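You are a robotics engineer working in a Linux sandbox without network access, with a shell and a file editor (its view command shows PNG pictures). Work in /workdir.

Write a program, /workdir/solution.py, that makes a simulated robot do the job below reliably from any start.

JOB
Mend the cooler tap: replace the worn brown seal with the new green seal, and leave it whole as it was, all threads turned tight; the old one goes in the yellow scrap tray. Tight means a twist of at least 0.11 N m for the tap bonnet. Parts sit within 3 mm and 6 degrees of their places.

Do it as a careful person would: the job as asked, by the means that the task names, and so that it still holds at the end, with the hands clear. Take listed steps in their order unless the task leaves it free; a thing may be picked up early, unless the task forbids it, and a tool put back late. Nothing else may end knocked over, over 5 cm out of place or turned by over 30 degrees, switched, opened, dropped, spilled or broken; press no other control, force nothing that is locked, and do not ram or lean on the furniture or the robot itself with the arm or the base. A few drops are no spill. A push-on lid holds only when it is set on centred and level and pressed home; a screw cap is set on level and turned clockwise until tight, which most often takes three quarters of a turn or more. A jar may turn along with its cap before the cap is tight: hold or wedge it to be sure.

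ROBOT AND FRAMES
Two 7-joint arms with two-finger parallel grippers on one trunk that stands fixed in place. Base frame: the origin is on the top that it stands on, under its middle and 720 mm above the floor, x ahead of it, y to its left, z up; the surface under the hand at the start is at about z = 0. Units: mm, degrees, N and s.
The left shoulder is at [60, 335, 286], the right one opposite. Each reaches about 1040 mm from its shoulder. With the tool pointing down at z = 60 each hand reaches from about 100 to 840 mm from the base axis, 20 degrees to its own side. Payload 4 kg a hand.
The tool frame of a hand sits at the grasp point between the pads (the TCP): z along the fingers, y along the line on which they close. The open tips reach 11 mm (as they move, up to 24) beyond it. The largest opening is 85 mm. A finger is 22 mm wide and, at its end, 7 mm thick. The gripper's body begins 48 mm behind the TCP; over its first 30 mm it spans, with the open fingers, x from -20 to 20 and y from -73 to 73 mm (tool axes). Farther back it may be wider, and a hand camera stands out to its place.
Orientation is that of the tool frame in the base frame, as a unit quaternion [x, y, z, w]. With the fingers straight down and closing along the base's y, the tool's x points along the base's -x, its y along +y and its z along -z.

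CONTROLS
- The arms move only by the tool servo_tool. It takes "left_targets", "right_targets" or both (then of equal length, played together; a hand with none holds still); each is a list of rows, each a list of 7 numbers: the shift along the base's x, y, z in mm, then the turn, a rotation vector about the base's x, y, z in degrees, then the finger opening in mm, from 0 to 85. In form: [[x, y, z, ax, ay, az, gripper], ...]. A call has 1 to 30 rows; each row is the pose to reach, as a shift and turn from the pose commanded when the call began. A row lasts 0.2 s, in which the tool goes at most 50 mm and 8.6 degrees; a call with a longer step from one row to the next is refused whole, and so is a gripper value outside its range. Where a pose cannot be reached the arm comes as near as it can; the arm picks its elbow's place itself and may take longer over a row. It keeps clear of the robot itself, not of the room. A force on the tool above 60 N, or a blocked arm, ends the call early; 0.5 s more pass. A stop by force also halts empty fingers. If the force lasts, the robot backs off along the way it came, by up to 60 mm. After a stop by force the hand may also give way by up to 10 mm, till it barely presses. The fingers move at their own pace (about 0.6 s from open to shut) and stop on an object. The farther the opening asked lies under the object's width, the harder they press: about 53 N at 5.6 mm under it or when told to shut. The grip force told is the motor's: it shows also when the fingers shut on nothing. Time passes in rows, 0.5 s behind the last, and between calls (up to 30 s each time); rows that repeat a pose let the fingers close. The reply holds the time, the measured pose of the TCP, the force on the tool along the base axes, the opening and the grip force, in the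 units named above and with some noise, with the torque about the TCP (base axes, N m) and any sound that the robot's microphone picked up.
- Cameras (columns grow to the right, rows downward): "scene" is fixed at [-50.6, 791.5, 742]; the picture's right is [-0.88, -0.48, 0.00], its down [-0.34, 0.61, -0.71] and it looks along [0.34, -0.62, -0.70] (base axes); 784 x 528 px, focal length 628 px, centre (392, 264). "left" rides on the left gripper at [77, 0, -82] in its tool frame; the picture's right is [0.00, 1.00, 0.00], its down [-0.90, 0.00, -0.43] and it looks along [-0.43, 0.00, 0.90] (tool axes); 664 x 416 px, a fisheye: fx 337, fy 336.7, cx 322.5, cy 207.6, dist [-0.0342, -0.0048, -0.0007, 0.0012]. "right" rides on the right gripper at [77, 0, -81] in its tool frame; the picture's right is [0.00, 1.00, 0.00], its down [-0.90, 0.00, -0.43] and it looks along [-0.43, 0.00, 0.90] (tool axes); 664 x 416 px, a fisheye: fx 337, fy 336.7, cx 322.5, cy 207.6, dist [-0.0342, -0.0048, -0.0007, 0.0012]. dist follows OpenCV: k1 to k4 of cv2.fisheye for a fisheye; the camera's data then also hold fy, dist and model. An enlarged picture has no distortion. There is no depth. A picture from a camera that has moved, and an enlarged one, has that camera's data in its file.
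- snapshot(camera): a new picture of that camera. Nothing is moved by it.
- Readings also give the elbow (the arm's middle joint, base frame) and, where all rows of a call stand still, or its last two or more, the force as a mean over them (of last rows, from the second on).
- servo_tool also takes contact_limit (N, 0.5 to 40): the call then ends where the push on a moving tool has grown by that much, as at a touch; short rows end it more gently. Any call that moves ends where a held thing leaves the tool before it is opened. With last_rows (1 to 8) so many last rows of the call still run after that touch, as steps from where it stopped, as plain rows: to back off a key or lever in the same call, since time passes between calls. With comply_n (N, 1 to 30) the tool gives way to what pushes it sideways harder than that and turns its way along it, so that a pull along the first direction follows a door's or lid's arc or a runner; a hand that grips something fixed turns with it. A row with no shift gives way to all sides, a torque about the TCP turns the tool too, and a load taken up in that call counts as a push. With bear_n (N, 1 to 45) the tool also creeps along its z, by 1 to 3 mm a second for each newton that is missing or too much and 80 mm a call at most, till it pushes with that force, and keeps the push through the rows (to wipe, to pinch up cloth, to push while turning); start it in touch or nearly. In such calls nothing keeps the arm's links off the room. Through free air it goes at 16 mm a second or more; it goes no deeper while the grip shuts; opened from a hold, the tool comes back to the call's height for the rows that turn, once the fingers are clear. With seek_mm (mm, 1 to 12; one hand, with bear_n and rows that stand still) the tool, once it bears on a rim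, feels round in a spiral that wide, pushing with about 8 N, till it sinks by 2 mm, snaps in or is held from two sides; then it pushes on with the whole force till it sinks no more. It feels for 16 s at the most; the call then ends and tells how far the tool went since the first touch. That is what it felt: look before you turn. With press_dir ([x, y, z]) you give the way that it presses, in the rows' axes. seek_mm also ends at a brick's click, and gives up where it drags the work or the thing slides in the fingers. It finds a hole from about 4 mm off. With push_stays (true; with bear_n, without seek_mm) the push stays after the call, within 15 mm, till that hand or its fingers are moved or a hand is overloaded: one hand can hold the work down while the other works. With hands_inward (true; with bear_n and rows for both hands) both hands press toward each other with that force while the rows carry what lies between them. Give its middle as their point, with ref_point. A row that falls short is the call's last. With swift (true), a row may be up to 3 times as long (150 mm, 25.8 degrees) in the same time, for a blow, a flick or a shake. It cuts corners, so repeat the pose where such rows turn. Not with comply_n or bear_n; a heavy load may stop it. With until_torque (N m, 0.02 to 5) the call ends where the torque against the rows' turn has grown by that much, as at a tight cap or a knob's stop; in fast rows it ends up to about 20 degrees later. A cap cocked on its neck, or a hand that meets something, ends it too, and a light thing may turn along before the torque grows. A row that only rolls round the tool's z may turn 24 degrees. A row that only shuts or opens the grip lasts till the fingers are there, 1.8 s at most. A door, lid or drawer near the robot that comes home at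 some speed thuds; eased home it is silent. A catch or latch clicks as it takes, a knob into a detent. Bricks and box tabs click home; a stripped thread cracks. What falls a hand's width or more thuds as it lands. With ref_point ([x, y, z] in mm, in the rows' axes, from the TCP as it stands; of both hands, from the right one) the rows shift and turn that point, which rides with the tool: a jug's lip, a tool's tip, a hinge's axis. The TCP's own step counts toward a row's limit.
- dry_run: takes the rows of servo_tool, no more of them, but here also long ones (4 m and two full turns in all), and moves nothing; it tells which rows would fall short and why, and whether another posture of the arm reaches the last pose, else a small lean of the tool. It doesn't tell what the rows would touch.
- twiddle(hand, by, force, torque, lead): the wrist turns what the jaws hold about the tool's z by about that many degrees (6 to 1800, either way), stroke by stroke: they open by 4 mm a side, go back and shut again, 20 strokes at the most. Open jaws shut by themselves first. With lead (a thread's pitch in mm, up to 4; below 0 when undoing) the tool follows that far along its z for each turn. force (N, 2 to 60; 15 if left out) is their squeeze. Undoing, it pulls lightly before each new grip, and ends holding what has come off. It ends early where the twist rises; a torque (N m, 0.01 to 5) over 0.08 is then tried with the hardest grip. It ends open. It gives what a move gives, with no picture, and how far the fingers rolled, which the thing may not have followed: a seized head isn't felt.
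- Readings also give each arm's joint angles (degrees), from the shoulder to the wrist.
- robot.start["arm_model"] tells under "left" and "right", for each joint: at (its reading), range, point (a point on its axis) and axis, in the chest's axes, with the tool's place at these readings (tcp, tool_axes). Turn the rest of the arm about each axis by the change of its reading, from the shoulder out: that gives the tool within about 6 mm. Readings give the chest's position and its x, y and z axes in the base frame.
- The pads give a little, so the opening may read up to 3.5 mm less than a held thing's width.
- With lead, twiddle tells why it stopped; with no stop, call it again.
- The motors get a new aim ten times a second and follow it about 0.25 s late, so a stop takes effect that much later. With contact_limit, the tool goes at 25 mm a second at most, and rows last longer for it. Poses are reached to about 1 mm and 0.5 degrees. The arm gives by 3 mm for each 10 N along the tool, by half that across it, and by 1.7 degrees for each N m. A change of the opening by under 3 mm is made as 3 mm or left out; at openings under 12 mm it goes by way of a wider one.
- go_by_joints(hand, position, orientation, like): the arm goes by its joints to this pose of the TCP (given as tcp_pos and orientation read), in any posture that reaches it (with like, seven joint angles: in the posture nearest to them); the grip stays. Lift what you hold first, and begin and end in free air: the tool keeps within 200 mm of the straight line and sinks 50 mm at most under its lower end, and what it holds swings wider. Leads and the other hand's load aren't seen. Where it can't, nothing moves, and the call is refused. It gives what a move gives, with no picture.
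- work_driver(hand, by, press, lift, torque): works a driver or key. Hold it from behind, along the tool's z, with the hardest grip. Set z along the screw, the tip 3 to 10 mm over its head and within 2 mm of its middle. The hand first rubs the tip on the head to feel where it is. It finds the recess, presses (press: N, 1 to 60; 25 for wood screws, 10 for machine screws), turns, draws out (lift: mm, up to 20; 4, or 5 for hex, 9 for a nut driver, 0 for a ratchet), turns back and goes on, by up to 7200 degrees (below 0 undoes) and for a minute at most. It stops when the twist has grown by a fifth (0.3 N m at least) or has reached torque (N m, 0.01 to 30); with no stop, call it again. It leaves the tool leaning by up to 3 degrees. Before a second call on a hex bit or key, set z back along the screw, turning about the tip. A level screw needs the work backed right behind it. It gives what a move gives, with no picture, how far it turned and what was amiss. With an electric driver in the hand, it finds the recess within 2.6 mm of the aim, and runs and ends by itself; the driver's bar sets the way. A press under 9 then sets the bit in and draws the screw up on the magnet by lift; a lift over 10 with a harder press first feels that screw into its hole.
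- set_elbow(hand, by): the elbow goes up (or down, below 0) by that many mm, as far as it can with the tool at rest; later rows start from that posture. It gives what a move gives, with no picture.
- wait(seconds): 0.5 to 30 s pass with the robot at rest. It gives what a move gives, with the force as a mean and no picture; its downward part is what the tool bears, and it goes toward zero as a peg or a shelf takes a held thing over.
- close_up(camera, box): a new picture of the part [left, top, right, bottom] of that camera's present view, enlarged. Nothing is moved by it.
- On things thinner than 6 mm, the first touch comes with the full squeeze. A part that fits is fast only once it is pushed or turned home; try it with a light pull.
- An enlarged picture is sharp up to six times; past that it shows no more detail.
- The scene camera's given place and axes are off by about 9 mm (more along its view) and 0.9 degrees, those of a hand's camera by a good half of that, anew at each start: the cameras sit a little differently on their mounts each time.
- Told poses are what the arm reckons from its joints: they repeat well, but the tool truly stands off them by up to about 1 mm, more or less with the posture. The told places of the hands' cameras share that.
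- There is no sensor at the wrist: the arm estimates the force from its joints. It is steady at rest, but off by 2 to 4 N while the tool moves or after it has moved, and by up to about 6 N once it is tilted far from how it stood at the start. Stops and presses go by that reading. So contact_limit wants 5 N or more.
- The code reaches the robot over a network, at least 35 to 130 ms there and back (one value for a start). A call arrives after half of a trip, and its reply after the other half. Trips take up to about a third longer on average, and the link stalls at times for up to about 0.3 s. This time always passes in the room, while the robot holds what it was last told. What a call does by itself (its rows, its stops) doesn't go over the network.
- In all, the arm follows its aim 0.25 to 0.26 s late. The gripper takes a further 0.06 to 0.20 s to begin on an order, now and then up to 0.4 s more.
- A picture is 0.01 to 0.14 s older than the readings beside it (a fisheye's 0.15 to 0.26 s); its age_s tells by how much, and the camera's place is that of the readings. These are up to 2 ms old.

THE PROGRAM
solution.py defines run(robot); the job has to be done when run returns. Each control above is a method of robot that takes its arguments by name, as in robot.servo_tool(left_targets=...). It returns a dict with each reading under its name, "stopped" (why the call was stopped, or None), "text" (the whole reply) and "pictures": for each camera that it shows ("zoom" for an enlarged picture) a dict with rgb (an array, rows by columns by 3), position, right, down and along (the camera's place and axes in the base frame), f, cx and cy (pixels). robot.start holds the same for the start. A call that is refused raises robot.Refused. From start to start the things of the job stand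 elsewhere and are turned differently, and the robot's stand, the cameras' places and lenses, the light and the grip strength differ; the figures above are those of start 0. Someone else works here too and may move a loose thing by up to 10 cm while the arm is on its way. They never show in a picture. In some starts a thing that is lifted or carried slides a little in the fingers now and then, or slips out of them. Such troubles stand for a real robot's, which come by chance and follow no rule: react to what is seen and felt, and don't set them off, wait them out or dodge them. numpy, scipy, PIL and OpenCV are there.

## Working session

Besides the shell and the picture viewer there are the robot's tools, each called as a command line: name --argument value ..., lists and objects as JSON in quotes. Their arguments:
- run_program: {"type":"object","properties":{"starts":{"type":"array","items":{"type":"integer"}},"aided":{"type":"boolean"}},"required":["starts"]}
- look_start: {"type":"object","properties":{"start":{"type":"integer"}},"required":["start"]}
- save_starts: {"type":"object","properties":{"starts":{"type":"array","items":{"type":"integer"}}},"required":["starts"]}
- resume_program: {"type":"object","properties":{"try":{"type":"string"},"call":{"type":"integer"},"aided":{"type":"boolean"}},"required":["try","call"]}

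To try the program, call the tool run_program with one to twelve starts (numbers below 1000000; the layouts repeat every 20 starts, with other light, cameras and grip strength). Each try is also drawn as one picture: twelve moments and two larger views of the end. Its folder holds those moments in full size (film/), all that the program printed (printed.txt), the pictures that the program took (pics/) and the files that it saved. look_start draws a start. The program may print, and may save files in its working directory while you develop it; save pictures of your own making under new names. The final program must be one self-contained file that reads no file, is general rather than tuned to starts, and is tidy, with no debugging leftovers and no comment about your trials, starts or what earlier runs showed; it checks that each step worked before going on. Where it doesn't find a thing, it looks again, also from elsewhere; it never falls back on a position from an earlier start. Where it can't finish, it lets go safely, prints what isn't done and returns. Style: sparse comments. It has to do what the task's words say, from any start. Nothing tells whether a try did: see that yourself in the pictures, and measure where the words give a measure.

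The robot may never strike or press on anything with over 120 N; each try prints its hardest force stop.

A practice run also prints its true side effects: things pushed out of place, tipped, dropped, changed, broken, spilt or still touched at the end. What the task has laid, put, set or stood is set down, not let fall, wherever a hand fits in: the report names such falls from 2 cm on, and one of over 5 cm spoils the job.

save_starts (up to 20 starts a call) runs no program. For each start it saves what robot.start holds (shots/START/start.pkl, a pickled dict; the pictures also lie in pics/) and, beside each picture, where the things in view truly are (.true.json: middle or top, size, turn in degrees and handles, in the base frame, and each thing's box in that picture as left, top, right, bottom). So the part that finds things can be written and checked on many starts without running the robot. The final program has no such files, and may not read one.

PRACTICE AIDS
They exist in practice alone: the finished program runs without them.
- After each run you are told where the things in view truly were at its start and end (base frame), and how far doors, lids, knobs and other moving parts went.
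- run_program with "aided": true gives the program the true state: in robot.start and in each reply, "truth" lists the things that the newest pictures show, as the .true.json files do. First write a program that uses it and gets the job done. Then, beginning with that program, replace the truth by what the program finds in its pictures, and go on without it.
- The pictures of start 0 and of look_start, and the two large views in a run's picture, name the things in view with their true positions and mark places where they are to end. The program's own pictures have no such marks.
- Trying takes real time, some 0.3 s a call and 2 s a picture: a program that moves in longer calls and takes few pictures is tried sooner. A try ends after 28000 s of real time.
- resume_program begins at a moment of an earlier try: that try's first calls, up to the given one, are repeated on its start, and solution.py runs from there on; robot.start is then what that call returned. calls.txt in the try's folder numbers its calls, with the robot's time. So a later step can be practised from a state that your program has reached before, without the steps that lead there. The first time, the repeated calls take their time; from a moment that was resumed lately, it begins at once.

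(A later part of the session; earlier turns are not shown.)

run_program --starts '[34,40,41,42,43,44,45,46,47,48,49,50]' --aided true

```text
start 34: the program ran to its end; ended at 853 s after 549 calls; force stops 0; side effects: none; picture: runs/028_start34/film.png
truly, at the start (base frame, mm): new green seal middle [119.0, 276.0, 31.0], turned -124.0 degrees; tap bonnet middle [238.0, 300.0, 69.0], turned -90.0 degrees; blue tap paddle middle [217.0, 300.0, 97.0], turned -90.0 degrees; yellow scrap tray inside top [258.0, 80.0, 4.0], turned -90.0 degrees; yellow scrap tray middle [258.0, 80.0, 13.0], turned -90.0 degrees; cooler tap leaflet middle [498.0, 284.0, 133.0], turned -108.0 degrees; thing middle [428.0, 821.0, 42.0], turned 180.0 degrees; thing middle [429.0, -221.0, 43.0], turned 180.0 degrees; thing middle [606.0, 822.0, 43.0], turned 180.0 degrees
truly, at the end (base frame, mm): new green seal middle [238.0, 300.0, 71.0], turned -102.0 degrees; tap bonnet middle [238.0, 300.0, 69.0], turned 11.0 degrees; blue tap paddle middle [217.0, 299.0, 97.0], turned -88.0 degrees; worn brown seal middle [257.0, 79.0, 35.0], turned -108.0 degrees; yellow scrap tray inside top [258.0, 80.0, 4.0], turned -90.0 degrees; yellow scrap tray middle [258.0, 80.0, 13.0], turned -90.0 degrees

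start 40: the program ran to its end; ended at 396 s after 239 calls; force stops 0; side effects: ct worn was dropped, not set down; picture: runs/028_start40/film.png
truly, at the start (base frame, mm): new green seal middle [195.0, 512.0, 31.0], turned -97.0 degrees; tap bonnet middle [238.0, 300.0, 69.0], turned -90.0 degrees; blue tap paddle middle [217.0, 300.0, 97.0], turned -90.0 degrees; yellow scrap tray inside top [258.0, 80.0, 4.0], turned -90.0 degrees; cooler tap leaflet middle [434.0, 402.0, 133.0], turned -84.0 degrees; yellow scrap tray middle [258.0, 80.0, 13.0], turned -90.0 degrees; thing middle [429.0, -221.0, 43.0], turned 180.0 degrees; thing middle [605.0, -219.0, 44.0], turned 180.0 degrees; thing middle [428.0, 821.0, 42.0], turned 180.0 degrees
truly, at the end (base frame, mm): new green seal middle [195.0, 512.0, 31.0], turned -97.0 degrees; tap spring middle [341.0, -59.0, 12.0], turned -104.0 degrees; tap bonnet middle [141.0, 161.0, 17.0], turned 25.0 degrees; blue tap paddle middle [402.0, 31.0, 10.0], turned -120.0 degrees; worn brown seal middle [257.0, 31.0, 25.0], turned -123.0 degrees; yellow scrap tray inside top [258.0, 80.0, 4.0], turned -90.0 degrees; yellow scrap tray middle [258.0, 80.0, 13.0], turned -90.0 degrees; thing middle [429.0, -221.0, 43.0], turned 180.0 degrees

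start 41: the program ran to its end; ended at 974 s after 586 calls; force stops 0; side effects: none; picture: runs/028_start41/film.png
truly, at the start (base frame, mm): new green seal middle [199.0, 183.0, 31.0], turned 133.0 degrees; tap bonnet middle [188.0, 0.0, 69.0], turned -90.0 degrees; blue tap paddle middle [167.0, 0.0, 97.0], turned -90.0 degrees; yellow scrap tray inside top [208.0, -220.0, 4.0], turned -90.0 degrees; cooler tap leaflet middle [532.0, -87.0, 133.0], turned -89.0 degrees; thing middle [556.0, 522.0, 43.0], turned 180.0 degrees; thing middle [378.0, 521.0, 42.0], turned 180.0 degrees; yellow scrap tray middle [208.0, -220.0, 13.0], turned -90.0 degrees
truly, at the end (base frame, mm): tap bonnet middle [188.0, 0.0, 69.0], turned 108.0 degrees; blue tap paddle middle [167.0, 0.0, 97.0], turned -89.0 degrees; worn brown seal middle [209.0, -221.0, 35.0], turned -90.0 degrees; yellow scrap tray inside top [208.0, -220.0, 4.0], turned -90.0 degrees

start 42: the program ran to its end; ended at 1056 s after 600 calls; force stops 0; side effects: none; picture: runs/028_start42/film.png
truly, at the start (base frame, mm): new green seal middle [444.0, -33.0, 31.0], turned -104.0 degrees; tap bonnet middle [350.0, -62.0, 69.0], turned 0.0 degrees; blue tap paddle middle [350.0, -83.0, 97.0], turned 0.0 degrees; yellow scrap tray inside top [570.0, -42.0, 4.0], turned 0.0 degrees; cooler tap leaflet middle [401.0, 229.0, 133.0], turned 16.0 degrees; yellow scrap tray middle [570.0, -42.0, 13.0], turned 0.0 degrees; thing middle [871.0, 129.0, 43.0], turned -90.0 degrees
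truly, at the end (base frame, mm): new green seal middle [350.0, -62.0, 71.0], turned -93.0 degrees; tap bonnet middle [350.0, -62.0, 78.0], turned -157.0 degrees; blue tap paddle middle [349.0, -238.0, 10.0], turned -34.0 degrees; worn brown seal middle [571.0, -42.0, 35.0], turned -14.0 degrees; yellow scrap tray inside top [570.0, -42.0, 4.0], turned 0.0 degrees

start 43: the program ran to its end; ended at 740 s after 467 calls; force stops 0; side effects: none; picture: runs/028_start43/film.png
truly, at the start (base frame, mm): new green seal middle [175.0, 21.0, 31.0], turned 116.0 degrees; tap bonnet middle [350.0, -62.0, 69.0], turned 0.0 degrees; blue tap paddle middle [350.0, -83.0, 97.0], turned 0.0 degrees; yellow scrap tray inside top [570.0, -42.0, 4.0], turned 0.0 degrees; cooler tap leaflet middle [433.0, 213.0, 133.0], turned -15.0 degrees; yellow scrap tray middle [570.0, -42.0, 13.0], turned 0.0 degrees
truly, at the end (base frame, mm): new green seal middle [350.0, -63.0, 71.0], turned -97.0 degrees; tap bonnet middle [350.0, -62.0, 69.0], turned 103.0 degrees; blue tap paddle middle [350.0, -83.0, 97.0], turned 1.0 degrees; worn brown seal middle [570.0, -42.0, 35.0], turned -16.0 degrees; yellow scrap tray inside top [570.0, -42.0, 4.0], turned 0.0 degrees

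start 44: the program ran to its end; ended at 808 s after 507 calls; force stops 0; side effects: none; picture: runs/028_start44/film.png
truly, at the start (base frame, mm): new green seal middle [162.0, 453.0, 31.0], turned 162.0 degrees; tap bonnet middle [238.0, 300.0, 69.0], turned -90.0 degrees; blue tap paddle middle [217.0, 300.0, 97.0], turned -90.0 degrees; yellow scrap tray inside top [258.0, 80.0, 4.0], turned -90.0 degrees; yellow scrap tray middle [258.0, 80.0, 13.0], turned -90.0 degrees; cooler tap leaflet middle [436.0, 397.0, 133.0], turned -94.0 degrees; thing middle [429.0, -221.0, 43.0], turned 180.0 degrees; thing middle [428.0, 821.0, 42.0], turned 180.0 degrees; thing middle [605.0, -219.0, 44.0], turned 180.0 degrees
truly, at the end (base frame, mm): new green seal middle [238.0, 300.0, 71.0], turned 119.0 degrees; tap bonnet middle [238.0, 300.0, 69.0], turned 6.0 degrees; blue tap paddle middle [217.0, 300.0, 97.0], turned -91.0 degrees; worn brown seal middle [257.0, 79.0, 35.0], turned -112.0 degrees; yellow scrap tray inside top [258.0, 80.0, 4.0], turned -90.0 degrees; yellow scrap tray middle [258.0, 80.0, 13.0], turned -90.0 degrees

start 45: the program ran to its end; ended at 734 s after 462 calls; force stops 0; side effects: none; picture: runs/028_start45/film.png
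truly, at the start (base frame, mm): new green seal middle [206.0, 414.0, 31.0], turned 152.0 degrees; tap bonnet middle [288.0, 300.0, 69.0], turned -90.0 degrees; blue tap paddle middle [267.0, 300.0, 97.0], turned -90.0 degrees; yellow scrap tray inside top [308.0, 80.0, 4.0], turned -90.0 degrees; cooler tap leaflet middle [526.0, 396.0, 133.0], turned -72.0 degrees; yellow scrap tray middle [308.0, 80.0, 13.0], turned -90.0 degrees; thing middle [479.0, -221.0, 43.0], turned 180.0 degrees
truly, at the end (base frame, mm): new green seal middle [288.0, 300.0, 71.0], turned 71.0 degrees; tap bonnet middle [288.0, 300.0, 69.0], turned -173.0 degrees; blue tap paddle middle [267.0, 300.0, 97.0], turned -90.0 degrees; worn brown seal middle [309.0, 80.0, 35.0], turned -104.0 degrees; yellow scrap tray inside top [308.0, 80.0, 4.0], turned -90.0 degrees; yellow scrap tray middle [308.0, 80.0, 13.0], turned -90.0 degrees

start 46: the program ran to its end; ended at 1119 s after 767 calls; force stops 0; side effects: none; picture: runs/028_start46/film.png
truly, at the start (base frame, mm): new green seal middle [406.0, 329.0, 31.0], turned 110.0 degrees; tap bonnet middle [288.0, 300.0, 69.0], turned -90.0 degrees; blue tap paddle middle [267.0, 300.0, 97.0], turned -90.0 degrees; yellow scrap tray inside top [308.0, 80.0, 4.0], turned -90.0 degrees; yellow scrap tray middle [308.0, 80.0, 13.0], turned -90.0 degrees; cooler tap leaflet middle [567.0, 337.0, 133.0], turned -93.0 degrees; thing middle [479.0, -221.0, 43.0], turned 180.0 degrees
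truly, at the end (base frame, mm): new green seal middle [288.0, 300.0, 71.0], turned -145.0 degrees; tap bonnet middle [288.0, 300.0, 78.0], turned 123.0 degrees; blue tap paddle middle [140.0, 153.0, 10.0], turned -71.0 degrees; worn brown seal middle [308.0, 81.0, 35.0], turned -107.0 degrees; yellow scrap tray inside top [308.0, 80.0, 4.0], turned -90.0 degrees; yellow scrap tray middle [308.0, 80.0, 13.0], turned -90.0 degrees; cooler tap leaflet middle [571.0, 338.0, 133.0], turned -92.0 degrees

start 47: the program ran to its end; ended at 1211 s after 913 calls; force stops 0; side effects: none; picture: runs/028_start47/film.png
truly, at the start (base frame, mm): new green seal middle [391.0, -167.0, 31.0], turned -125.0 degrees; tap bonnet middle [238.0, -350.0, 69.0], turned -90.0 degrees; blue tap paddle middle [217.0, -350.0, 97.0], turned -90.0 degrees; yellow scrap tray inside top [258.0, -570.0, 4.0], turned -90.0 degrees; cooler tap leaflet middle [529.0, -280.0, 133.0], turned -91.0 degrees; yellow scrap tray middle [258.0, -570.0, 13.0], turned -90.0 degrees; thing middle [428.0, 171.0, 42.0], turned 180.0 degrees
truly, at the end (base frame, mm): tap bonnet middle [238.0, -350.0, 69.0], turned 5.0 degrees; blue tap paddle middle [217.0, -350.0, 97.0], turned -92.0 degrees; worn brown seal middle [257.0, -570.0, 35.0], turned 166.0 degrees; yellow scrap tray inside top [258.0, -570.0, 4.0], turned -90.0 degrees; thing middle [428.0, 171.0, 42.0], turned 180.0 degrees

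start 48: the program ran to its end; ended at 737 s after 465 calls; force stops 0; side effects: none; picture: runs/028_start48/film.png
truly, at the start (base frame, mm): new green seal middle [99.0, 215.0, 31.0], turned 94.0 degrees; tap bonnet middle [288.0, 300.0, 69.0], turned -90.0 degrees; blue tap paddle middle [267.0, 300.0, 97.0], turned -90.0 degrees; yellow scrap tray inside top [308.0, 80.0, 4.0], turned -90.0 degrees; yellow scrap tray middle [308.0, 80.0, 13.0], turned -90.0 degrees; cooler tap leaflet middle [577.0, 367.0, 133.0], turned -106.0 degrees; thing middle [479.0, -221.0, 43.0], turned 180.0 degrees; thing middle [655.0, -219.0, 44.0], turned 180.0 degrees; thing middle [478.0, 821.0, 42.0], turned 180.0 degrees
truly, at the end (base frame, mm): new green seal middle [288.0, 300.0, 71.0], turned 169.0 degrees; tap bonnet middle [288.0, 300.0, 69.0], turned 119.0 degrees; blue tap paddle middle [267.0, 300.0, 97.0], turned -89.0 degrees; worn brown seal middle [308.0, 81.0, 35.0], turned -106.0 degrees; yellow scrap tray inside top [308.0, 80.0, 4.0], turned -90.0 degrees; yellow scrap tray middle [308.0, 80.0, 13.0], turned -90.0 degrees

start 49: the program ran to its end; ended at 1710 s after 854 calls; force stops 0; side effects: none; picture: runs/028_start49/film.png
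truly, at the start (base frame, mm): new green seal middle [196.0, 195.0, 31.0], turned -30.0 degrees; tap bonnet middle [188.0, 0.0, 69.0], turned -90.0 degrees; blue tap paddle middle [167.0, 0.0, 97.0], turned -90.0 degrees; yellow scrap tray inside top [208.0, -220.0, 4.0], turned -90.0 degrees; cooler tap leaflet middle [526.0, -112.0, 133.0], turned -93.0 degrees; thing middle [378.0, 521.0, 42.0], turned 180.0 degrees; yellow scrap tray middle [208.0, -220.0, 13.0], turned -90.0 degrees; thing middle [556.0, 522.0, 43.0], turned 180.0 degrees
truly, at the end (base frame, mm): new green seal middle [188.0, 1.0, 71.0], turned -133.0 degrees; tap spring middle [189.0, 1.0, 70.0], turned -98.0 degrees; tap bonnet middle [188.0, 0.0, 78.0], turned 149.0 degrees; blue tap paddle middle [84.0, -17.0, 10.0], turned 177.0 degrees; worn brown seal middle [209.0, -220.0, 35.0], turned -89.0 degrees; yellow scrap tray inside top [208.0, -220.0, 4.0], turned -90.0 degrees; yellow scrap tray middle [208.0, -220.0, 13.0], turned -90.0 degrees; cooler tap leaflet middle [526.0, -112.0, 133.0], turned -93.0 degrees

start 50: the program ran to its end; ended at 809 s after 471 calls; force stops 0; side effects: none; picture: runs/028_start50/film.png
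truly, at the start (base frame, mm): new green seal middle [225.0, 11.0, 31.0], turned 110.0 degrees; tap bonnet middle [288.0, -200.0, 69.0], turned -90.0 degrees; blue tap paddle middle [267.0, -200.0, 97.0], turned -90.0 degrees; yellow scrap tray inside top [183.0, -132.0, 4.0], turned 67.0 degrees; cooler tap leaflet middle [509.0, -128.0, 133.0], turned -72.0 degrees; thing middle [479.0, -721.0, 43.0], turned 180.0 degrees; thing middle [655.0, -719.0, 44.0], turned -180.0 degrees; thing middle [478.0, 321.0, 42.0], turned 180.0 degrees
truly, at the end (base frame, mm): new green seal middle [288.0, -200.0, 71.0], turned 109.0 degrees; tap bonnet middle [288.0, -200.0, 69.0], turned 9.0 degrees; blue tap paddle middle [465.0, -490.0, 15.0], turned -117.0 degrees; worn brown seal middle [183.0, -132.0, 35.0], turned -104.0 degrees; yellow scrap tray inside top [183.0, -132.0, 4.0], turned 67.0 degrees; thing middle [479.0, -721.0, 43.0], turned 180.0 degrees; thing middle [655.0, -719.0, 44.0], turned -180.0 degrees; cooler tap leaflet middle [509.0, -128.0, 133.0], turned -72.0 degrees
```

```bash
cd /workdir && for s in 40 42; do echo "=== $s"; grep -n "PROVOKED" runs/028_start$s/printed.txt | cut -c1-150; grep -v "^ *$" runs/028_start$s/printed.txt | tail -32 | cut -c1-230; done
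```

```text
=== 40
23:[  235 #142] servo_tool {} right [258.4, 78.8, 189.8] F [1.3, 0.2, 0.3] Tz 0.08 w 28.8 [75 26 16 96 -8 59  4] PROVOKED: the held thing left the too
[   90 #61] set_down -> True right [420.1  20.1 149.9] -74 0  | blue tap paddle [402.0, 31.0, 10.0] tilt 0 yaw -120.0
done: pull the paddle
[   95 #66] fit measure_axis BONNET 1 1 p [238.1 299.6  52.3] yaw -179.8 tilt 0 score 0.38 err [ 0.1 -0.4  0.3] -90.0 0 cpu 0.1 log 2
[   96 #67] strokes -> (-130.0, 110.0) right [238.3 299.4 150.2] 1 0  | 
[  149 #87] servo_tool {'contact_limit': 7} right [239.1, 299.9, 90.9] F [0.7, -0.3, -0.7] Tz 0.03 w 38.9 [ 58  68 -53  49  49  80  89] stopped in row 3 (right hand): TOUCH  
[  178 #102] servo_tool {'contact_limit': 7} right [140.9, 160.7, 29.1] F [1.8, 0.0, 1.2] Tz 0.11 w 38.9 [ 74  46 -10  95  11  40  90] stopped in row 11 (right hand): TOUCH  
[  182 #104] set_down -> True right [140.9 159.4 150.5] 99 0  | tap bonnet [141.0, 161.0, 17.0] tilt 0 yaw 25.0
done: unscrew the bonnet
[  191 #112] fit measure_axis RIM 1 1 p [238.2 298.8   0. ] yaw -179.8 tilt 0 score 0.31 err [  0.2  -1.2 -11. ] -90.0 0 cpu 0.1 log 3
[  210 #123] servo_tool {'contact_limit': 7} right [340.5, -58.9, 34.0] F [0.9, 0.1, 1.8] Tz 0.2 w 14.4 [ 53  37  13 117 -16  28  31] stopped in row 10 (right hand): TOUCH  
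[  213 #125] set_down -> True right [340.5 -60.5 149.9] 16 0  | tap spring [341.0, -59.0, 12.0] tilt 0 yaw -104.0
done: take the spring out
[  221 #133] fit measure_axis RIM 1 1 p [237.5 299.2   0. ] yaw -179.8 tilt 0 score 0.29 err [ -0.5  -0.8 -11. ] -90.0 0 cpu 0.1 log 4
[  235 #142] servo_tool {} right [258.4, 78.8, 189.8] F [1.3, 0.2, 0.3] Tz 0.08 w 28.8 [75 26 16 96 -8 59  4] PROVOKED: the held thing left the tool thud 
a part slipped out of the fingers; trying again
[  241 #148] fit candidates SEAL 1 73 p [260.2  59.3  14.5] yaw -100.0 tilt 90 score 0.34 err [ -2.1  -1.8 -10.5] -123.0 64 cpu 0.6 log 5
[  243 #152] fit find_tray TRAY 1 45 p [256.9  79.1   0. ] yaw 89.5 tilt 0 score 0.63 err [-1.1 -0.9 -0.5] -90.0 0 cpu 1.4 log 6
[  261 #168] fit inspect SEAL 3 73 p [258.9  58.6  14.5] yaw -89.0 tilt 90 score 0.17 err [  2.5  -2.9 -10.5] -123.0 64 cpu 3.0 log 7
[  261 #168] fit inspect SEAL 3 400 p [259.   50.6  17.2] yaw 155.7 tilt 176 score 0.35 err [  0.1  18.8 -38.2] -123.0 64 cpu 30.0 log 8
[  261 #169] fit candidates SEAL 1 73 p [272.7  42.5  18.7] yaw -130.0 tilt 101 score 0.27 err [ 34.9  34.5 -12.1] -123.0 64 cpu 0.5 log 9
[  294 #173] fit candidates SEAL 1 73 p [263.1  57.2  18.7] yaw 70.0 tilt 101 score 0.31 err [ -4.2  -2.  -12.1] -123.0 64 cpu 0.6 log 10
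[  298 #177] fit candidates SEAL 1 73 p [262.9  58.   14.5] yaw -120.0 tilt 90 score 0.29 err [ -9.3   0.6 -10.5] -123.0 64 cpu 0.6 log 11
[  301 #181] fit candidates SEAL 1 73 p [241.3  42.4  18.7] yaw 160.0 tilt 101 score 0.21 err [ 12.4   1.2 -12.1] -123.0 64 cpu 0.6 log 12
[  301 #181] fit candidates SEAL 1 73 p [239.5 135.6  14.5] yaw -100.0 tilt 90 score 0.24 err [-22.8  74.5 -10.5] -123.0 64 cpu 0.6 log 13
[  305 #185] fit find_tray TRAY 1 45 p [257.2  79.2   0. ] yaw 89.7 tilt 0 score 0.64 err [-0.8 -0.8 -0.5] -90.0 0 cpu 1.5 log 14
[  320 #201] fit inspect SEAL 3 73 p [236.2 133.2  18.7] yaw 86.0 tilt 101 score 0.03 err [-22.9  72.3 -12.1] -123.0 64 cpu 2.6 log 15
[  320 #201] fit inspect SEAL 3 400 p [229.7 135.9   8.5] yaw 175.1 tilt 106 score 0.04 err [-32.1  76.  -24.8] -123.0 64 cpu 11.5 log 16
[  343 #206] fit candidates SEAL 1 73 p [255.7  61.8  14.5] yaw -90.0 tilt 90 score 0.29 err [ -1.3   0.3 -10.5] -123.0 64 cpu 0.6 log 17
[  354 #214] fit candidates SEAL 1 73 p [256.2  60.2  18.7] yaw 100.0 tilt 101 score 0.38 err [  4.4  -0.3 -12.1] -123.0 64 cpu 0.5 log 18
[  358 #218] fit candidates SEAL 1 73 p [262.5  57.3  18.7] yaw 70.0 tilt 101 score 0.33 err [ -4.7  -1.8 -12.1] -123.0 64 cpu 0.5 log 19
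Stopped: the worn seal is not to be found. Not done: scrap the worn seal, put the new seal in, put the spring in, screw the bonnet tight, press the paddle on.
[  396 #239] END real 551 | blue tap paddle [402.0, 31.0, 10.0] tilt 0 yaw -120.0 tap bonnet [141.0, 161.0, 17.0] tilt 0 yaw 25.0 tap spring [341.0, -59.0, 12.0] tilt 0 yaw -104.0 worn brown seal [257.0, 31.0, 25.0] tilt 64 yaw -1
=== 42
15:[  165 #100] servo_tool {} right [198.8, -100.8, 49.5] F [1.0, -2.2, -0.5] Tz -0.05 w 61.6 [ 48  28 -14 138  24  16  66] PROVOKED: the held thing l
25:[  222 #144] servo_tool {} right [461.5, -200.3, 84.3] F [0.4, -0.6, -1.1] Tz -0.13 w 38.0 [ 18  32   1 109  -1  38  -1] PROVOKED: the held thing l
[  802 #476] strokes -> (-120.0, 120.0) right [349.6 -62.8 150.3] 2 0  | 
[  816 #480] servo_tool {} right [348.7, -62.2, 93.5] F [2.9, -1.1, 1.6] Tz -0.13 w 38.0 [   5   95 -118  113  -96 -117  175]   OOR
the right arm was stopped: out of reach; trying again
[  827 #488] strokes -> (-120.0, 120.0) right [349.4 -62.8 149.6] 2 0  | 
[  841 #492] servo_tool {} right [349.1, -62.7, 92.7] F [1.5, -1.9, 1.3] Tz -0.19 w 38.8 [   6   95 -117  113  -96 -118  175]   OOR
the right arm was stopped: out of reach; trying again
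[  853 #501] strokes -> (-120.0, 120.0) right [349.7 -62.7 149.7] 2 0  | 
[  867 #505] servo_tool {} right [349.7, -62.8, 92.8] F [0.4, -2.9, 2.4] Tz -0.59 w 38.8 [   5   95 -117  113  -96 -118  174]   OOR
the right arm was stopped: out of reach; trying again
[  879 #514] strokes -> (-120.0, 120.0) right [350.1 -62.9 150.5] 3 0  | 
[  893 #518] servo_tool {} right [349.9, -62.7, 93.1] F [-0.6, -2.6, 0.0] Tz -0.83 w 38.8 [   5   95 -118  113  -96 -118  174]   OOR
the right arm was stopped: out of reach; trying again
[  905 #527] strokes -> (-120.0, 120.0) right [349.6 -62.1 149.4] 2 0  | 
[  919 #531] servo_tool {} right [350.1, -63.4, 93.5] F [1.2, -3.2, 1.7] Tz -0.64 w 38.8 [   5   95 -118  113  -96 -117  175]   OOR
the right arm was stopped: out of reach; trying again
[  930 #540] strokes -> (-120.0, 120.0) right [348.9 -63.  149.9] 2 0  | 
[  944 #544] servo_tool {} right [349.8, -62.9, 92.4] F [3.6, -1.8, 0.9] Tz -0.66 w 38.8 [   5   96 -118  113  -96 -118  174]   OOR
the right arm was stopped: out of reach; trying again
[  956 #553] strokes -> (-120.0, 120.0) right [349.2 -62.5 150.2] 2 0  | 
[  970 #557] servo_tool {} right [350.1, -63.6, 92.6] F [3.1, -1.0, 1.1] Tz -0.7 w 38.8 [   5   95 -117  113  -96 -118  174]   OOR
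the right arm was stopped: out of reach; trying again
[  983 #566] strokes -> (-120.0, 120.0) right [349.4 -61.7 150.2] 2 0  | 
[  997 #570] servo_tool {} right [350.1, -62.8, 92.8] F [4.2, -0.6, 1.8] Tz -0.67 w 38.8 [   5   95 -118  113  -96 -117  174]   OOR
the right arm was stopped: out of reach; trying again
[ 1009 #579] strokes -> (-120.0, 120.0) right [349.5 -62.4 150.1] 2 0  | 
[ 1023 #583] servo_tool {} right [349.8, -63.2, 93.1] F [3.2, -0.3, 1.9] Tz -0.71 w 38.8 [   5   95 -117  113  -96 -117  175]   OOR
the right arm was stopped: out of reach; trying again
[ 1032 #590] strokes -> (-120.0, 120.0) right [349.6 -62.6 150.1] 2 0  | 
[ 1046 #594] servo_tool {} right [349.6, -62.4, 93.1] F [3.0, -1.6, 1.9] Tz -0.82 w 38.8 [   5   95 -117  112  -96 -117  174]   OOR
the right arm was stopped: out of reach; trying again
Stopped: the right arm was stopped: out of reach. Not done: screw the bonnet tight, press the paddle on.
[ 1056 #600] END real 1456 | blue tap paddle [349.0, -238.0, 10.0] tilt 0 yaw -34.0 tap bonnet [350.0, -62.0, 78.0] tilt 0 yaw -157.0 tap spring [349.0, -63.0, 70.0] tilt 180 yaw -93.0 worn brown seal [571.0, -42.0, 35.0] tilt 0 y
```

```bash
cd /workdir && grep -v "^ *$" runs/028_start42/printed.txt | sed -n '25,200p' | grep -v "fit candidates" | head -62 | cut -c1-210; grep -nE "^#(4[2-4][0-9]) " runs/028_start42/trace.txt | cut -c1-190
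```

```text
[  222 #144] servo_tool {} right [461.5, -200.3, 84.3] F [0.4, -0.6, -1.1] Tz -0.13 w 38.0 [ 18  32   1 109  -1  38  -1] PROVOKED: the held thing left the tool  
a part slipped out of the fingers; trying again
[  248 #166] fit inspect SPRING 3 19 p [324.1 -13.3  11.5] yaw 92.7 tilt 90 score 0.14 err [-203.4  398.7   -0.5] 67.0 180 cpu 2.4 log 53
[  248 #166] fit inspect SPRING 3 400 p [379.5  19.9  41.1] yaw 29.1 tilt 76 score 0.16 err [-147.9  408.3   32. ] 67.0 180 cpu 25.6 log 54
[  287 #181] fit inspect SPRING 3 19 p [436.1 -41.7   7.5] yaw 66.2 tilt 90 score 0.1 err [-86.  369.3  -4.5] 67.0 180 cpu 2.2 log 55
[  287 #181] fit inspect SPRING 3 400 p [410.5  -2.4  -5.1] yaw -34.2 tilt 71 score 0.17 err [-127.8  397.1  -13.2] 67.0 180 cpu 26.4 log 56
[  327 #196] fit inspect SPRING 3 19 p [ 328.2 -117.    11.5] yaw 86.5 tilt 90 score 0.05 err [-198.   295.    -0.5] 67.0 180 cpu 2.2 log 57
[  327 #196] fit inspect SPRING 3 400 p [351.2 -97.9   6.2] yaw 67.7 tilt 119 score 0.08 err [-178.6  312.3  -11.5] 67.0 180 cpu 18.2 log 58
[  368 #216] fit inspect SPRING 3 19 p [ 526.5 -399.9    0. ] yaw 0.6 tilt 0 score 0.46 err [-0.5  0.1  0. ] 67.0 180 cpu 1.7 log 90
[  368 #216] search -> None right [ 526.5 -399.4  141.4] -51 0  | tap spring [527.0, -400.0, 12.0] tilt 180 yaw 67.0
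done: take the spring out
[  378 #224] fit measure_axis RIM 1 1 p [349.4 -62.7   0. ] yaw -89.6 tilt 0 score 0.36 err [  0.4  -0.7 -11. ] 1.0 0 cpu 0.1 log 91
[  392 #235] fit find_tray TRAY 1 45 p [569.6 -42.1   0. ] yaw 0.4 tilt 0 score 0.63 err [-0.4 -0.1 -0.5] 0.0 0 cpu 1.6 log 92
[  399 #239] servo_tool {'contact_limit': 7} right [569.9, -42.2, 58.5] F [1.6, -2.5, -0.5] Tz -0.03 w 5.6 [31 51  3 74 -3 54  3] stopped in row 10 (right hand): TOUCH  
[  402 #241] set_down -> True right [568.6 -42.9 150.2] 1 0  | worn brown seal [571.0, -42.0, 35.0] tilt 0 yaw -14.0
[  404 #245] fit find_tray TRAY 1 45 p [570.1 -40.8   0. ] yaw 0.4 tilt 0 score 0.67 err [ 0.1  1.2 -0.5] 0.0 0 cpu 1.4 log 93
[  404 #246] fit track SEAL 1 4 p [570.3 -42.5   4. ] yaw -111.0 tilt 0 score 0.6 err [-0.7 -0.5 -0.5] -14.0 0 cpu 0.6 log 94
[  404 #246] fit track SEAL 1 73 p [570.3 -42.5   4. ] yaw -0.4 tilt 0 score 0.6 err [-0.7 -0.5 -0.5] -14.0 0 cpu 0.9 log 95
done: scrap the worn seal
[  410 #251] fit track SEAL 1 4 p [443.7 -33.    0. ] yaw 3.8 tilt 0 score 0.58 err [-0.3 -0.  -0.5] -104.0 0 cpu 0.6 log 96
[  410 #251] fit track SEAL 1 73 p [443.7 -33.    0. ] yaw 3.8 tilt 0 score 0.58 err [-0.3 -0.  -0.5] -104.0 0 cpu 0.9 log 97
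[  416 #255] fit track SEAL 1 4 p [443.7 -33.    0. ] yaw 4.8 tilt 0 score 0.56 err [-0.3 -0.  -0.5] -104.0 0 cpu 0.6 log 98
[  416 #255] fit track SEAL 1 73 p [443.7 -33.    0. ] yaw 0.0 tilt 0 score 0.56 err [-0.3 -0.  -0.5] -104.0 0 cpu 0.8 log 99
[  427 #261] pick -> True right [443.9 -33.1 150.1] 7 0  | new green seal [444.0, -33.0, 128.0] tilt 0 yaw -105.0
[  441 #271] servo_tool {'contact_limit': 7} right [348.8, -62.6, 93.2] F [0.9, -1.8, -0.8] Tz -0.13 w 5.6 [ 41  29  -2 114   1  37   2] stopped in row 15 (right hand): TOUCH  
[  441 #271] insert -> [349.4 -62.6  93.2] right [348.8 -62.6  93.2] 3 0  | new green seal [349.0, -62.0, 71.0] tilt 0 yaw -104.0
[  448 #279] fit on_axis STEM 1 6 p [349.1 -62.4  40.2] yaw -89.6 tilt 0 score 0.55 err [ 0.1 -0.4 -0.3] -105.0 0 cpu 0.2 log 100
done: put the new seal in
[  452 #284] fit track SPRING 1 4 p [ 526.3 -400.     0. ] yaw 9.4 tilt 0 score 0.56 err [-0.7  0.   0. ] 67.0 180 cpu 0.5 log 101
[  452 #284] fit track SPRING 1 19 p [ 526.3 -400.     0. ] yaw 5.2 tilt 0 score 0.56 err [-0.7  0.   0. ] 67.0 180 cpu 0.5 log 102
[  458 #288] fit track SPRING 1 4 p [ 526.4 -399.8    0. ] yaw 1.4 tilt 0 score 0.56 err [-0.6  0.2  0. ] 67.0 180 cpu 0.6 log 103
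[  458 #288] fit track SPRING 1 19 p [ 526.4 -399.8    0. ] yaw 1.4 tilt 0 score 0.56 err [-0.6  0.2  0. ] 67.0 180 cpu 0.6 log 104
[  468 #293] pick -> True right [ 525.9 -400.   149.8] 9 0  | tap spring [525.0, -400.0, 128.0] tilt 180 yaw 67.0
[  483 #301] servo_tool {'contact_limit': 7} right [349.8, -61.8, 91.6] F [0.0, -0.5, -2.6] Tz 0.04 w 14.0 [ 41  29  -2 114   1  37   1] stopped in row 24 (right hand): TOUCH  
[  483 #301] insert -> [349.6 -61.5  92.4] right [349.8 -61.8  91.6] 2 0  | tap spring [350.0, -62.0, 70.0] tilt 180 yaw 112.0
[  491 #311] fit on_axis SPRING 1 6 p [349.3 -62.6  56.7] yaw -89.6 tilt 0 score 0.52 err [-0.7 -0.6 -1.3] 112.0 180 cpu 0.2 log 105
done: put the spring in
[  491 #311] pick -> False right [348.5 -62.8 150.4] 2 0  | 
[  502 #316] fit track BONNET 1 8 p [188.8 -96.6  19.5] yaw 149.6 tilt 90 score 0.55 err [ 0.2 -1.  -0.5] 59.0 90 cpu 0.9 log 106
[  502 #316] fit track BONNET 1 38 p [188.8 -96.6  19.5] yaw 149.6 tilt 90 score 0.55 err [ 0.2 -1.  -0.5] 59.0 90 cpu 1.0 log 107
[  509 #320] fit track BONNET 1 8 p [189.  -96.6  19.5] yaw 149.8 tilt 90 score 0.55 err [ 0.3 -1.  -0.5] 59.0 90 cpu 0.8 log 108
[  509 #320] fit track BONNET 1 38 p [189.  -96.6  19.5] yaw 149.8 tilt 90 score 0.55 err [ 0.3 -1.  -0.5] 59.0 90 cpu 0.9 log 109
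[  520 #325] pick -> True right [174.6 -88.2 150.7] -95 0  | tap bonnet [175.0, -88.0, 135.0] tilt 90 yaw 59.0
[  538 #331] servo_tool {'contact_limit': 7} right [525.6, -181.0, 34.7] F [1.0, -2.7, 0.1] Tz -0.14 w 37.6 [ 24  44  10  98 -11  39 -23] stopped in row 10 (right hand): TOUCH  
[  541 #333] set_down -> True right [ 525.6 -182.   150.5] -33 0  | tap bonnet [527.0, -179.0, 20.0] tilt 90 yaw 74.0
[  566 #352] fit inspect BONNET 3 38 p [ 542.9 -183.6   19.5] yaw 164.3 tilt 90 score 0.5 err [-0.5  0.  -0.5] 74.0 90 cpu 2.9 log 134
[  566 #352] search -> None right [ 526.4 -178.5  149.6] -108 0  | tap bonnet [527.0, -179.0, 20.0] tilt 90 yaw 74.0
[  583 #358] fit track BONNET 1 8 p [ 543.7 -184.2   19.5] yaw 164.4 tilt 90 score 0.51 err [ 0.3 -0.7 -0.5] 74.0 90 cpu 0.7 log 135
[  583 #358] fit track BONNET 1 38 p [ 543.7 -184.2   19.5] yaw 164.4 tilt 90 score 0.51 err [ 0.3 -0.7 -0.5] 74.0 90 cpu 0.9 log 136
[  591 #362] fit track BONNET 1 8 p [ 543.9 -184.5   19.5] yaw 163.8 tilt 90 score 0.51 err [ 0.6 -0.8 -0.5] 74.0 90 cpu 0.7 log 137
[  591 #362] fit track BONNET 1 38 p [ 543.9 -184.5   19.5] yaw 163.8 tilt 90 score 0.51 err [ 0.6 -0.8 -0.5] 74.0 90 cpu 0.8 log 138
[  603 #368] pick -> True right [ 481.2 -165.8  149.9] -38 54  | tap bonnet [492.0, -169.0, 140.0] tilt 90 yaw 74.0
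[  617 #376] servo_tool {'contact_limit': 7} right [529.7, -183.1, 28.1] F [1.4, -0.8, 0.8] Tz -0.04 w 38.4 [  -7   76  -47   54 -155  -93  137] stopped in row 11 (right hand): TOUCH  
[  621 #378] set_down -> True right [ 554.2 -189.7  149.6] -31 -36  | tap bonnet [520.0, -181.0, 17.0] tilt 0 yaw 124.0
[  655 #402] fit inspect BONNET 3 38 p [ 520.1 -180.2    0. ] yaw -1.6 tilt 0 score 0.61 err [0.1 0.8 0. ] 124.0 0 cpu 2.8 log 163
[  655 #402] search -> None right [ 519.9 -180.6  147.7] -108 0  | tap bonnet [520.0, -181.0, 17.0] tilt 0 yaw 124.0
[  662 #408] fit track BONNET 1 4 p [ 520.1 -180.1    0. ] yaw -4.8 tilt 0 score 0.62 err [0.1 0.9 0. ] 124.0 0 cpu 0.7 log 164
[  662 #408] fit track BONNET 1 38 p [ 520.1 -180.1    0. ] yaw -4.8 tilt 0 score 0.62 err [0.1 0.9 0. ] 124.0 0 cpu 0.8 log 165
[  669 #412] fit track BONNET 1 4 p [ 520.1 -180.     0. ] yaw -13.6 tilt 0 score 0.61 err [0.1 1.  0. ] 124.0 0 cpu 0.7 log 166
[  669 #412] fit track BONNET 1 38 p [ 520.1 -180.     0. ] yaw -1.0 tilt 0 score 0.61 err [0.1 1.  0. ] 124.0 0 cpu 0.8 log 167
[  680 #417] pick -> True right [ 520.1 -180.1  150. ] -93 0  | tap bonnet [520.0, -181.0, 137.0] tilt 0 yaw 125.0
[  698 #426] servo_tool {'contact_limit': 7} right [349.4, -62.3, 90.6] F [2.4, -1.3, -1.3] Tz -0.06 w 38.0 [  11   39  -46  113 -141  -45  145] stopped in row 23 (right hand): TOUCH  
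267:#420 t686 travel/over_tap set_elbow right [349.2, -62.7, 149.9] F[2.0, -2.2, -2.4] T[0.36, 0.28, 0.05] w38.4 j[  22   26  -29  110 -164  -48  166] | pad[349.0, -238.0, 10.0]/0 bon[350.0,
268:#421 t688 go/insert servo_tool right [349.1, -62.9, 149.8] F[2.5, -2.1, -3.0] T[0.26, 0.28, 0.02] w38.4 j[  21   26  -29  109 -164  -49  167] | pad[349.0, -238.0, 10.0]/0 bon[350.0, -63.
269:#422 t689 go/insert servo_tool right [349.5, -62.7, 139.8] F[2.3, -1.0, -0.5] T[0.04, 0.27, 0.07] w38.0 j[  18   28  -35  110 -158  -48  161] | pad[349.0, -238.0, 10.0]/0 bon[350.0, -63.
270:#423 t690 go/settle servo_tool right [348.9, -61.8, 139.4] F[1.3, -2.4, -1.7] T[0.29, 0.09, 0.02] w38.0 j[  16   29  -37  110 -158  -49  160] | pad[349.0, -238.0, 10.0]/0 bon[349.0, -62.
271:#424 t691 go/settle servo_tool right [349.3, -63.2, 139.4] F[0.2, -1.5, -2.1] T[0.17, 0.03, -0.03] w38.0 j[  15   29  -38  110 -156  -48  158] | pad[349.0, -238.0, 10.0]/0 bon[350.0, -63
272:#425 t693 go/settle servo_tool right [348.9, -62.5, 139.3] F[1.1, -2.6, -2.4] T[0.33, 0.17, -0.06] w38.0 j[  14   30  -40  110 -155  -50  157] | pad[349.0, -238.0, 10.0]/0 bon[349.0, -63
273:#426 t698 go/lower servo_tool right [349.4, -62.3, 90.6] F[2.4, -1.3, -1.3] T[0.17, 0.3, -0.06] w38.0 j[  11   39  -46  113 -141  -45  145] | pad[349.0, -238.0, 10.0]/0 bon[350.0, -62.0,
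274:#427 t705 insert/g servo_tool right [349.3, -62.4, 90.5] F[0.6, -0.5, -1.5] T[0.24, 0.17, -0.08] w37.6 j[  10   39  -47  113 -140  -45  144] | pad[349.0, -238.0, 10.0]/0 bon[350.0, -62.0
275:#428 t709 nudge/screw_on servo_tool right [349.6, -61.3, 89.5] F[0.1, -1.3, 3.6] T[0.17, -0.01, -0.01] w37.6 j[  29   31  -19  113 -164  -38   44] | pad[349.0, -238.0, 10.0]/0 bon[350.0,
276:#429 t711 nudge/grip servo_tool right [349.6, -61.3, 89.5] F[-0.1, -1.5, -2.3] T[0.2, -0.1, -0.01] w61.6 j[  29   31  -19  113 -164  -38   44] | pad[349.0, -238.0, 10.0]/0 bon[350.0, -62
277:#430 t712 nudge/grip servo_tool right [349.6, -61.3, 89.5] F[0.1, -1.6, -2.4] T[0.21, -0.07, 0.0] w53.6 j[  29   31  -19  113 -164  -38   44] | pad[349.0, -238.0, 10.0]/0 bon[350.0, -62.
278:#431 t716 nudge/regrip servo_tool right [348.3, -62.1, 86.2] F[1.1, -0.5, -1.9] T[0.1, 0.17, -0.08] w53.6 j[   5   96 -117  113  -95 -117  175] | pad[349.0, -238.0, 10.0]/0 bon[350.0, -6
279:#432 t717 nudge/grip servo_tool right [348.3, -62.1, 86.2] F[0.9, -0.8, -1.8] T[0.14, 0.15, -0.08] w67.7 j[   5   96 -117  113  -95 -117  175] | pad[349.0, -238.0, 10.0]/0 bon[350.0, -62
280:#433 t719 go/recover servo_tool right [347.8, -62.6, 150.0] F[0.7, -1.0, -1.5] T[0.17, 0.03, -0.06] w67.7 j[   5   87 -120  109 -103 -117  175] | pad[349.0, -238.0, 10.0]/0 bon[350.0, -6
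281:#434 t720 travel/over_tap set_elbow right [347.8, -62.6, 149.9] F[0.7, -1.0, -1.2] T[0.17, 0.03, -0.06] w67.7 j[   5   87 -120  109 -103 -117  175] | pad[349.0, -238.0, 10.0]/0 bon[350.0
282:#436 t723 go/travel servo_tool right [350.2, -62.3, 150.4] F[0.0, -1.2, -1.3] T[0.15, -0.08, 0.0] w61.6 j[  -2   69 -100  108 -113  -92  117] | pad[349.0, -238.0, 10.0]/0 bon[350.0, -62.
283:#437 t724 travel/over_tap set_elbow right [349.8, -62.5, 150.5] F[0.5, -0.8, -2.7] T[-0.03, -0.09, -0.06] w61.6 j[  -4   55  -85  108 -123  -76  126] | pad[349.0, -238.0, 10.0]/0 bon[350
284:#438 t725 go/settle servo_tool right [349.4, -62.2, 150.2] F[0.6, -0.7, -2.7] T[-0.04, -0.09, -0.06] w61.6 j[  -4   55  -85  108 -123  -76  126] | pad[349.0, -238.0, 10.0]/0 bon[350.0, -
285:#439 t726 go/settle servo_tool right [348.7, -63.3, 149.3] F[1.2, -0.4, -2.2] T[-0.06, 0.05, -0.02] w61.6 j[  -4   55  -85  109 -123  -75  126] | pad[349.0, -238.0, 10.0]/0 bon[350.0, -6
286:#440 t728 go/settle servo_tool right [349.5, -62.4, 150.1] F[0.7, -1.2, -1.3] T[0.1, -0.01, 0.01] w61.6 j[  -4   55  -85  108 -123  -76  126] | pad[349.0, -238.0, 10.0]/0 bon[350.0, -62.
287:#441 t732 go/unscrew servo_tool right [350.0, -62.2, 150.1] F[0.6, -2.8, -0.8] T[0.36, 0.06, 0.01] w61.6 j[   5   35  -56  108 -144  -56   25] | pad[349.0, -238.0, 10.0]/0 bon[350.0, -62
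288:#442 t735 go/close_on servo_tool right [350.4, -62.9, 90.5] F[2.0, -2.4, -0.3] T[0.37, 0.4, -0.12] w61.6 j[   9   40  -50  113 -137  -48   20] | pad[349.0, -238.0, 10.0]/0 bon[350.0, -62
289:#443 t737 nudge/grip servo_tool right [350.0, -63.0, 90.8] F[2.0, -2.4, -0.6] T[0.39, 0.35, -0.1] w37.6 j[   9   40  -50  113 -137  -48   20] | pad[349.0, -238.0, 10.0]/0 bon[350.0, -62.
290:#444 t742 nudge/stroke servo_tool right [348.8, -61.4, 92.2] F[1.1, 4.9, -2.0] T[0.2, 0.05, 0.03] w37.6 j[   5   96 -118  113  -96 -117  176] | pad[349.0, -238.0, 10.0]/0 bon[350.0, -63.
291:#445 t743 nudge/grip servo_tool right [348.9, -61.4, 92.1] F[1.4, -0.9, -1.8] T[0.12, 0.15, 0.04] w51.6 j[   5   96 -118  113  -96 -117  176] | pad[349.0, -238.0, 10.0]/0 bon[350.0, -62.
292:#446 t745 go/recover servo_tool right [348.0, -63.1, 150.1] F[0.5, -1.6, -3.2] T[0.21, 0.09, 0.06] w51.6 j[   6   88 -120  109 -103 -118  175] | pad[349.0, -238.0, 10.0]/0 bon[350.0, -62
293:#447 t746 travel/over_tap set_elbow right [348.0, -63.1, 150.1] F[0.5, -1.7, -2.9] T[0.24, 0.1, 0.06] w51.6 j[   6   88 -120  109 -103 -118  175] | pad[349.0, -238.0, 10.0]/0 bon[350.0, 
294:#449 t749 go/travel servo_tool right [349.5, -62.9, 150.4] F[0.9, -0.8, -0.2] T[0.17, 0.09, -0.08] w61.6 j[  -2   69 -100  108 -113  -92  116] | pad[349.0, -238.0, 10.0]/0 bon[350.0, -62
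```

```bash
cd /workdir && for s in 46 49; do echo "=== $s"; grep -E "PROVOKED|trying|Stopped|done|insert|MOVED|SLID|END" runs/028_start$s/printed.txt | uniq -c | cut -c1-200 | head -34; done
```

```text
=== 46
      1 done: find the tap
      1 [   80 #53] SLID blue tap paddle [-22.1   0.5  16.9   0. ] [-22.4   2.2  17.6   3. ] at [160.0, 160.9, 150.6]
      1 [   85 #57] SLID blue tap paddle [-22.4   2.2  17.6   3. ] [-21.7   2.7  16.3   0. ] at [160.3, 161.2, 26.3]
      1 done: pull the paddle
      1 done: unscrew the bonnet
      1 done: take the spring out
      1 done: scrap the worn seal
      1 [  331 #211] servo_tool {} right [482.9, 36.8, 149.8] F [0.3, 0.8, 1.3] Tz 0.2 w 0.0 [ 44  42   6  75  -4  64 -55] PROVOKED: the held thing left the tool thud 
      1 a part slipped out of the fingers; trying again
      1 [  379 #250] servo_tool {} right [380.3, 176.1, 149.4] F [-0.4, 0.1, 1.3] Tz 0.11 w 28.7 [59 47  3 65 -2 69 44] PROVOKED: the held thing left the tool thud 
      1 a part slipped out of the fingers; trying again
      1 [  449 #281] MOVED new green seal [348.0, 178.0, 10.0] [454.0, 241.0, 10.0] tilt 90 yaw 157.0
      1 the new seal is not as it was; trying again
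      1 [  532 #319] servo_tool {} right [468.9, 24.7, 146.8] F [-0.3, 0.8, 1.4] Tz 0.12 w 27.5 [43 40  4 80 -3 61 60] PROVOKED: the held thing left the tool thud 
      1 a part slipped out of the fingers; trying again
      1 [  674 #425] SLID new green seal [-1.1  1.2 23.9  0. ] [ 19.  -12.6 139.8  90. ] at [450.6, 55.5, 149.7]
      1 a part slipped out of the fingers; trying again
      1 [  928 #643] insert -> [288.2 300.2  93.5] right [288.3 300.5  93.5] 5 0  | new green seal [288.0, 299.0, 71.0] tilt 0 yaw -145.0
      1 done: put the new seal in
      1 [  978 #677] insert -> [289.3 299.4  91.7] right [289.8 300.1  91.2] 5 1  | tap spring [289.0, 300.0, 70.0] tilt 0 yaw -83.0
      1 done: put the spring in
      1 [ 1039 #715] insert -> [288.9 299.7  92. ] right [288.3 300.5  91.7] 5 0  | tap bonnet [288.0, 300.0, 78.0] tilt 0 yaw -42.0
     14 the right arm was stopped: out of reach; trying again
      1 Stopped: the right arm was stopped: out of reach. Not done: screw the bonnet tight, press the paddle on.
      1 [ 1119 #767] END real 1566 | blue tap paddle [140.0, 153.0, 10.0] tilt 0 yaw -71.0 tap bonnet [288.0, 300.0, 78.0] tilt 0 yaw 123.0 tap spring [289.0, 300.0, 70.0] tilt 0 yaw -83.0 worn brown 
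=== 49
      1 done: find the tap
      1 [   75 #48] SLID blue tap paddle [-21.3  -0.1  16.2   0. ] [-104.1   15.5  138.5    5. ] at [187.8, -0.5, 149.7]
      1 a part slipped out of the fingers; trying again
      1 done: pull the paddle
      1 [  199 #121] servo_tool {} left [299.9, 140.6, 48.3] F [1.3, 0.2, 0.4] Tz -0.03 w 61.6 [ 46  29  10 132 -15  20 -83] PROVOKED: the held thing left the tool  
      1 a part slipped out of the fingers; trying again
      1 done: unscrew the bonnet
      1 done: take the spring out
      1 done: scrap the worn seal
      1 a part slipped out of the fingers; trying again
      1 [  970 #441] insert -> [188.4  -0.8  94. ] left [188.1  -0.6  93.8] -6 0  | new green seal [188.0, -1.0, 71.0] tilt 0 yaw -136.0
      1 done: put the new seal in
      1 [ 1010 #469] insert -> [188.5  -0.8  92.4] left [188.4  -1.   92. ] -6 0  | tap spring [188.0, 0.0, 70.0] tilt 0 yaw -98.0
      1 done: put the spring in
      2 the bonnet is not as it was; trying again
      1 [ 1433 #647] servo_tool {} left [343.8, -2.1, 150.2] F [0.8, -0.1, -1.1] Tz -0.07 w 62.4 [ 15  25 -25 118 -24  27  78] PROVOKED: the held thing left the tool thud 
      1 a part slipped out of the fingers; trying again
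      1 [ 1671 #821] servo_tool {} left [187.3, 0.4, 150.0] F [0.0, 0.8, -0.8] Tz -0.28 w 60.8 [  86   19   22  118  170  -45 -163] PROVOKED: the held thing left the tool  
      1 a part slipped out of the fingers; trying again
     10 the left arm was stopped: out of reach; trying again
      1 Stopped: the left arm was stopped: out of reach. Not done: screw the bonnet tight, press the paddle on.
      1 [ 1710 #854] END real 3318 | blue tap paddle [84.0, -17.0, 10.0] tilt 0 yaw 177.0 tap bonnet [188.0, 0.0, 78.0] tilt 0 yaw 149.0 tap spring [189.0, 1.0, 70.0] tilt 0 yaw -98.0 worn brown seal 
```

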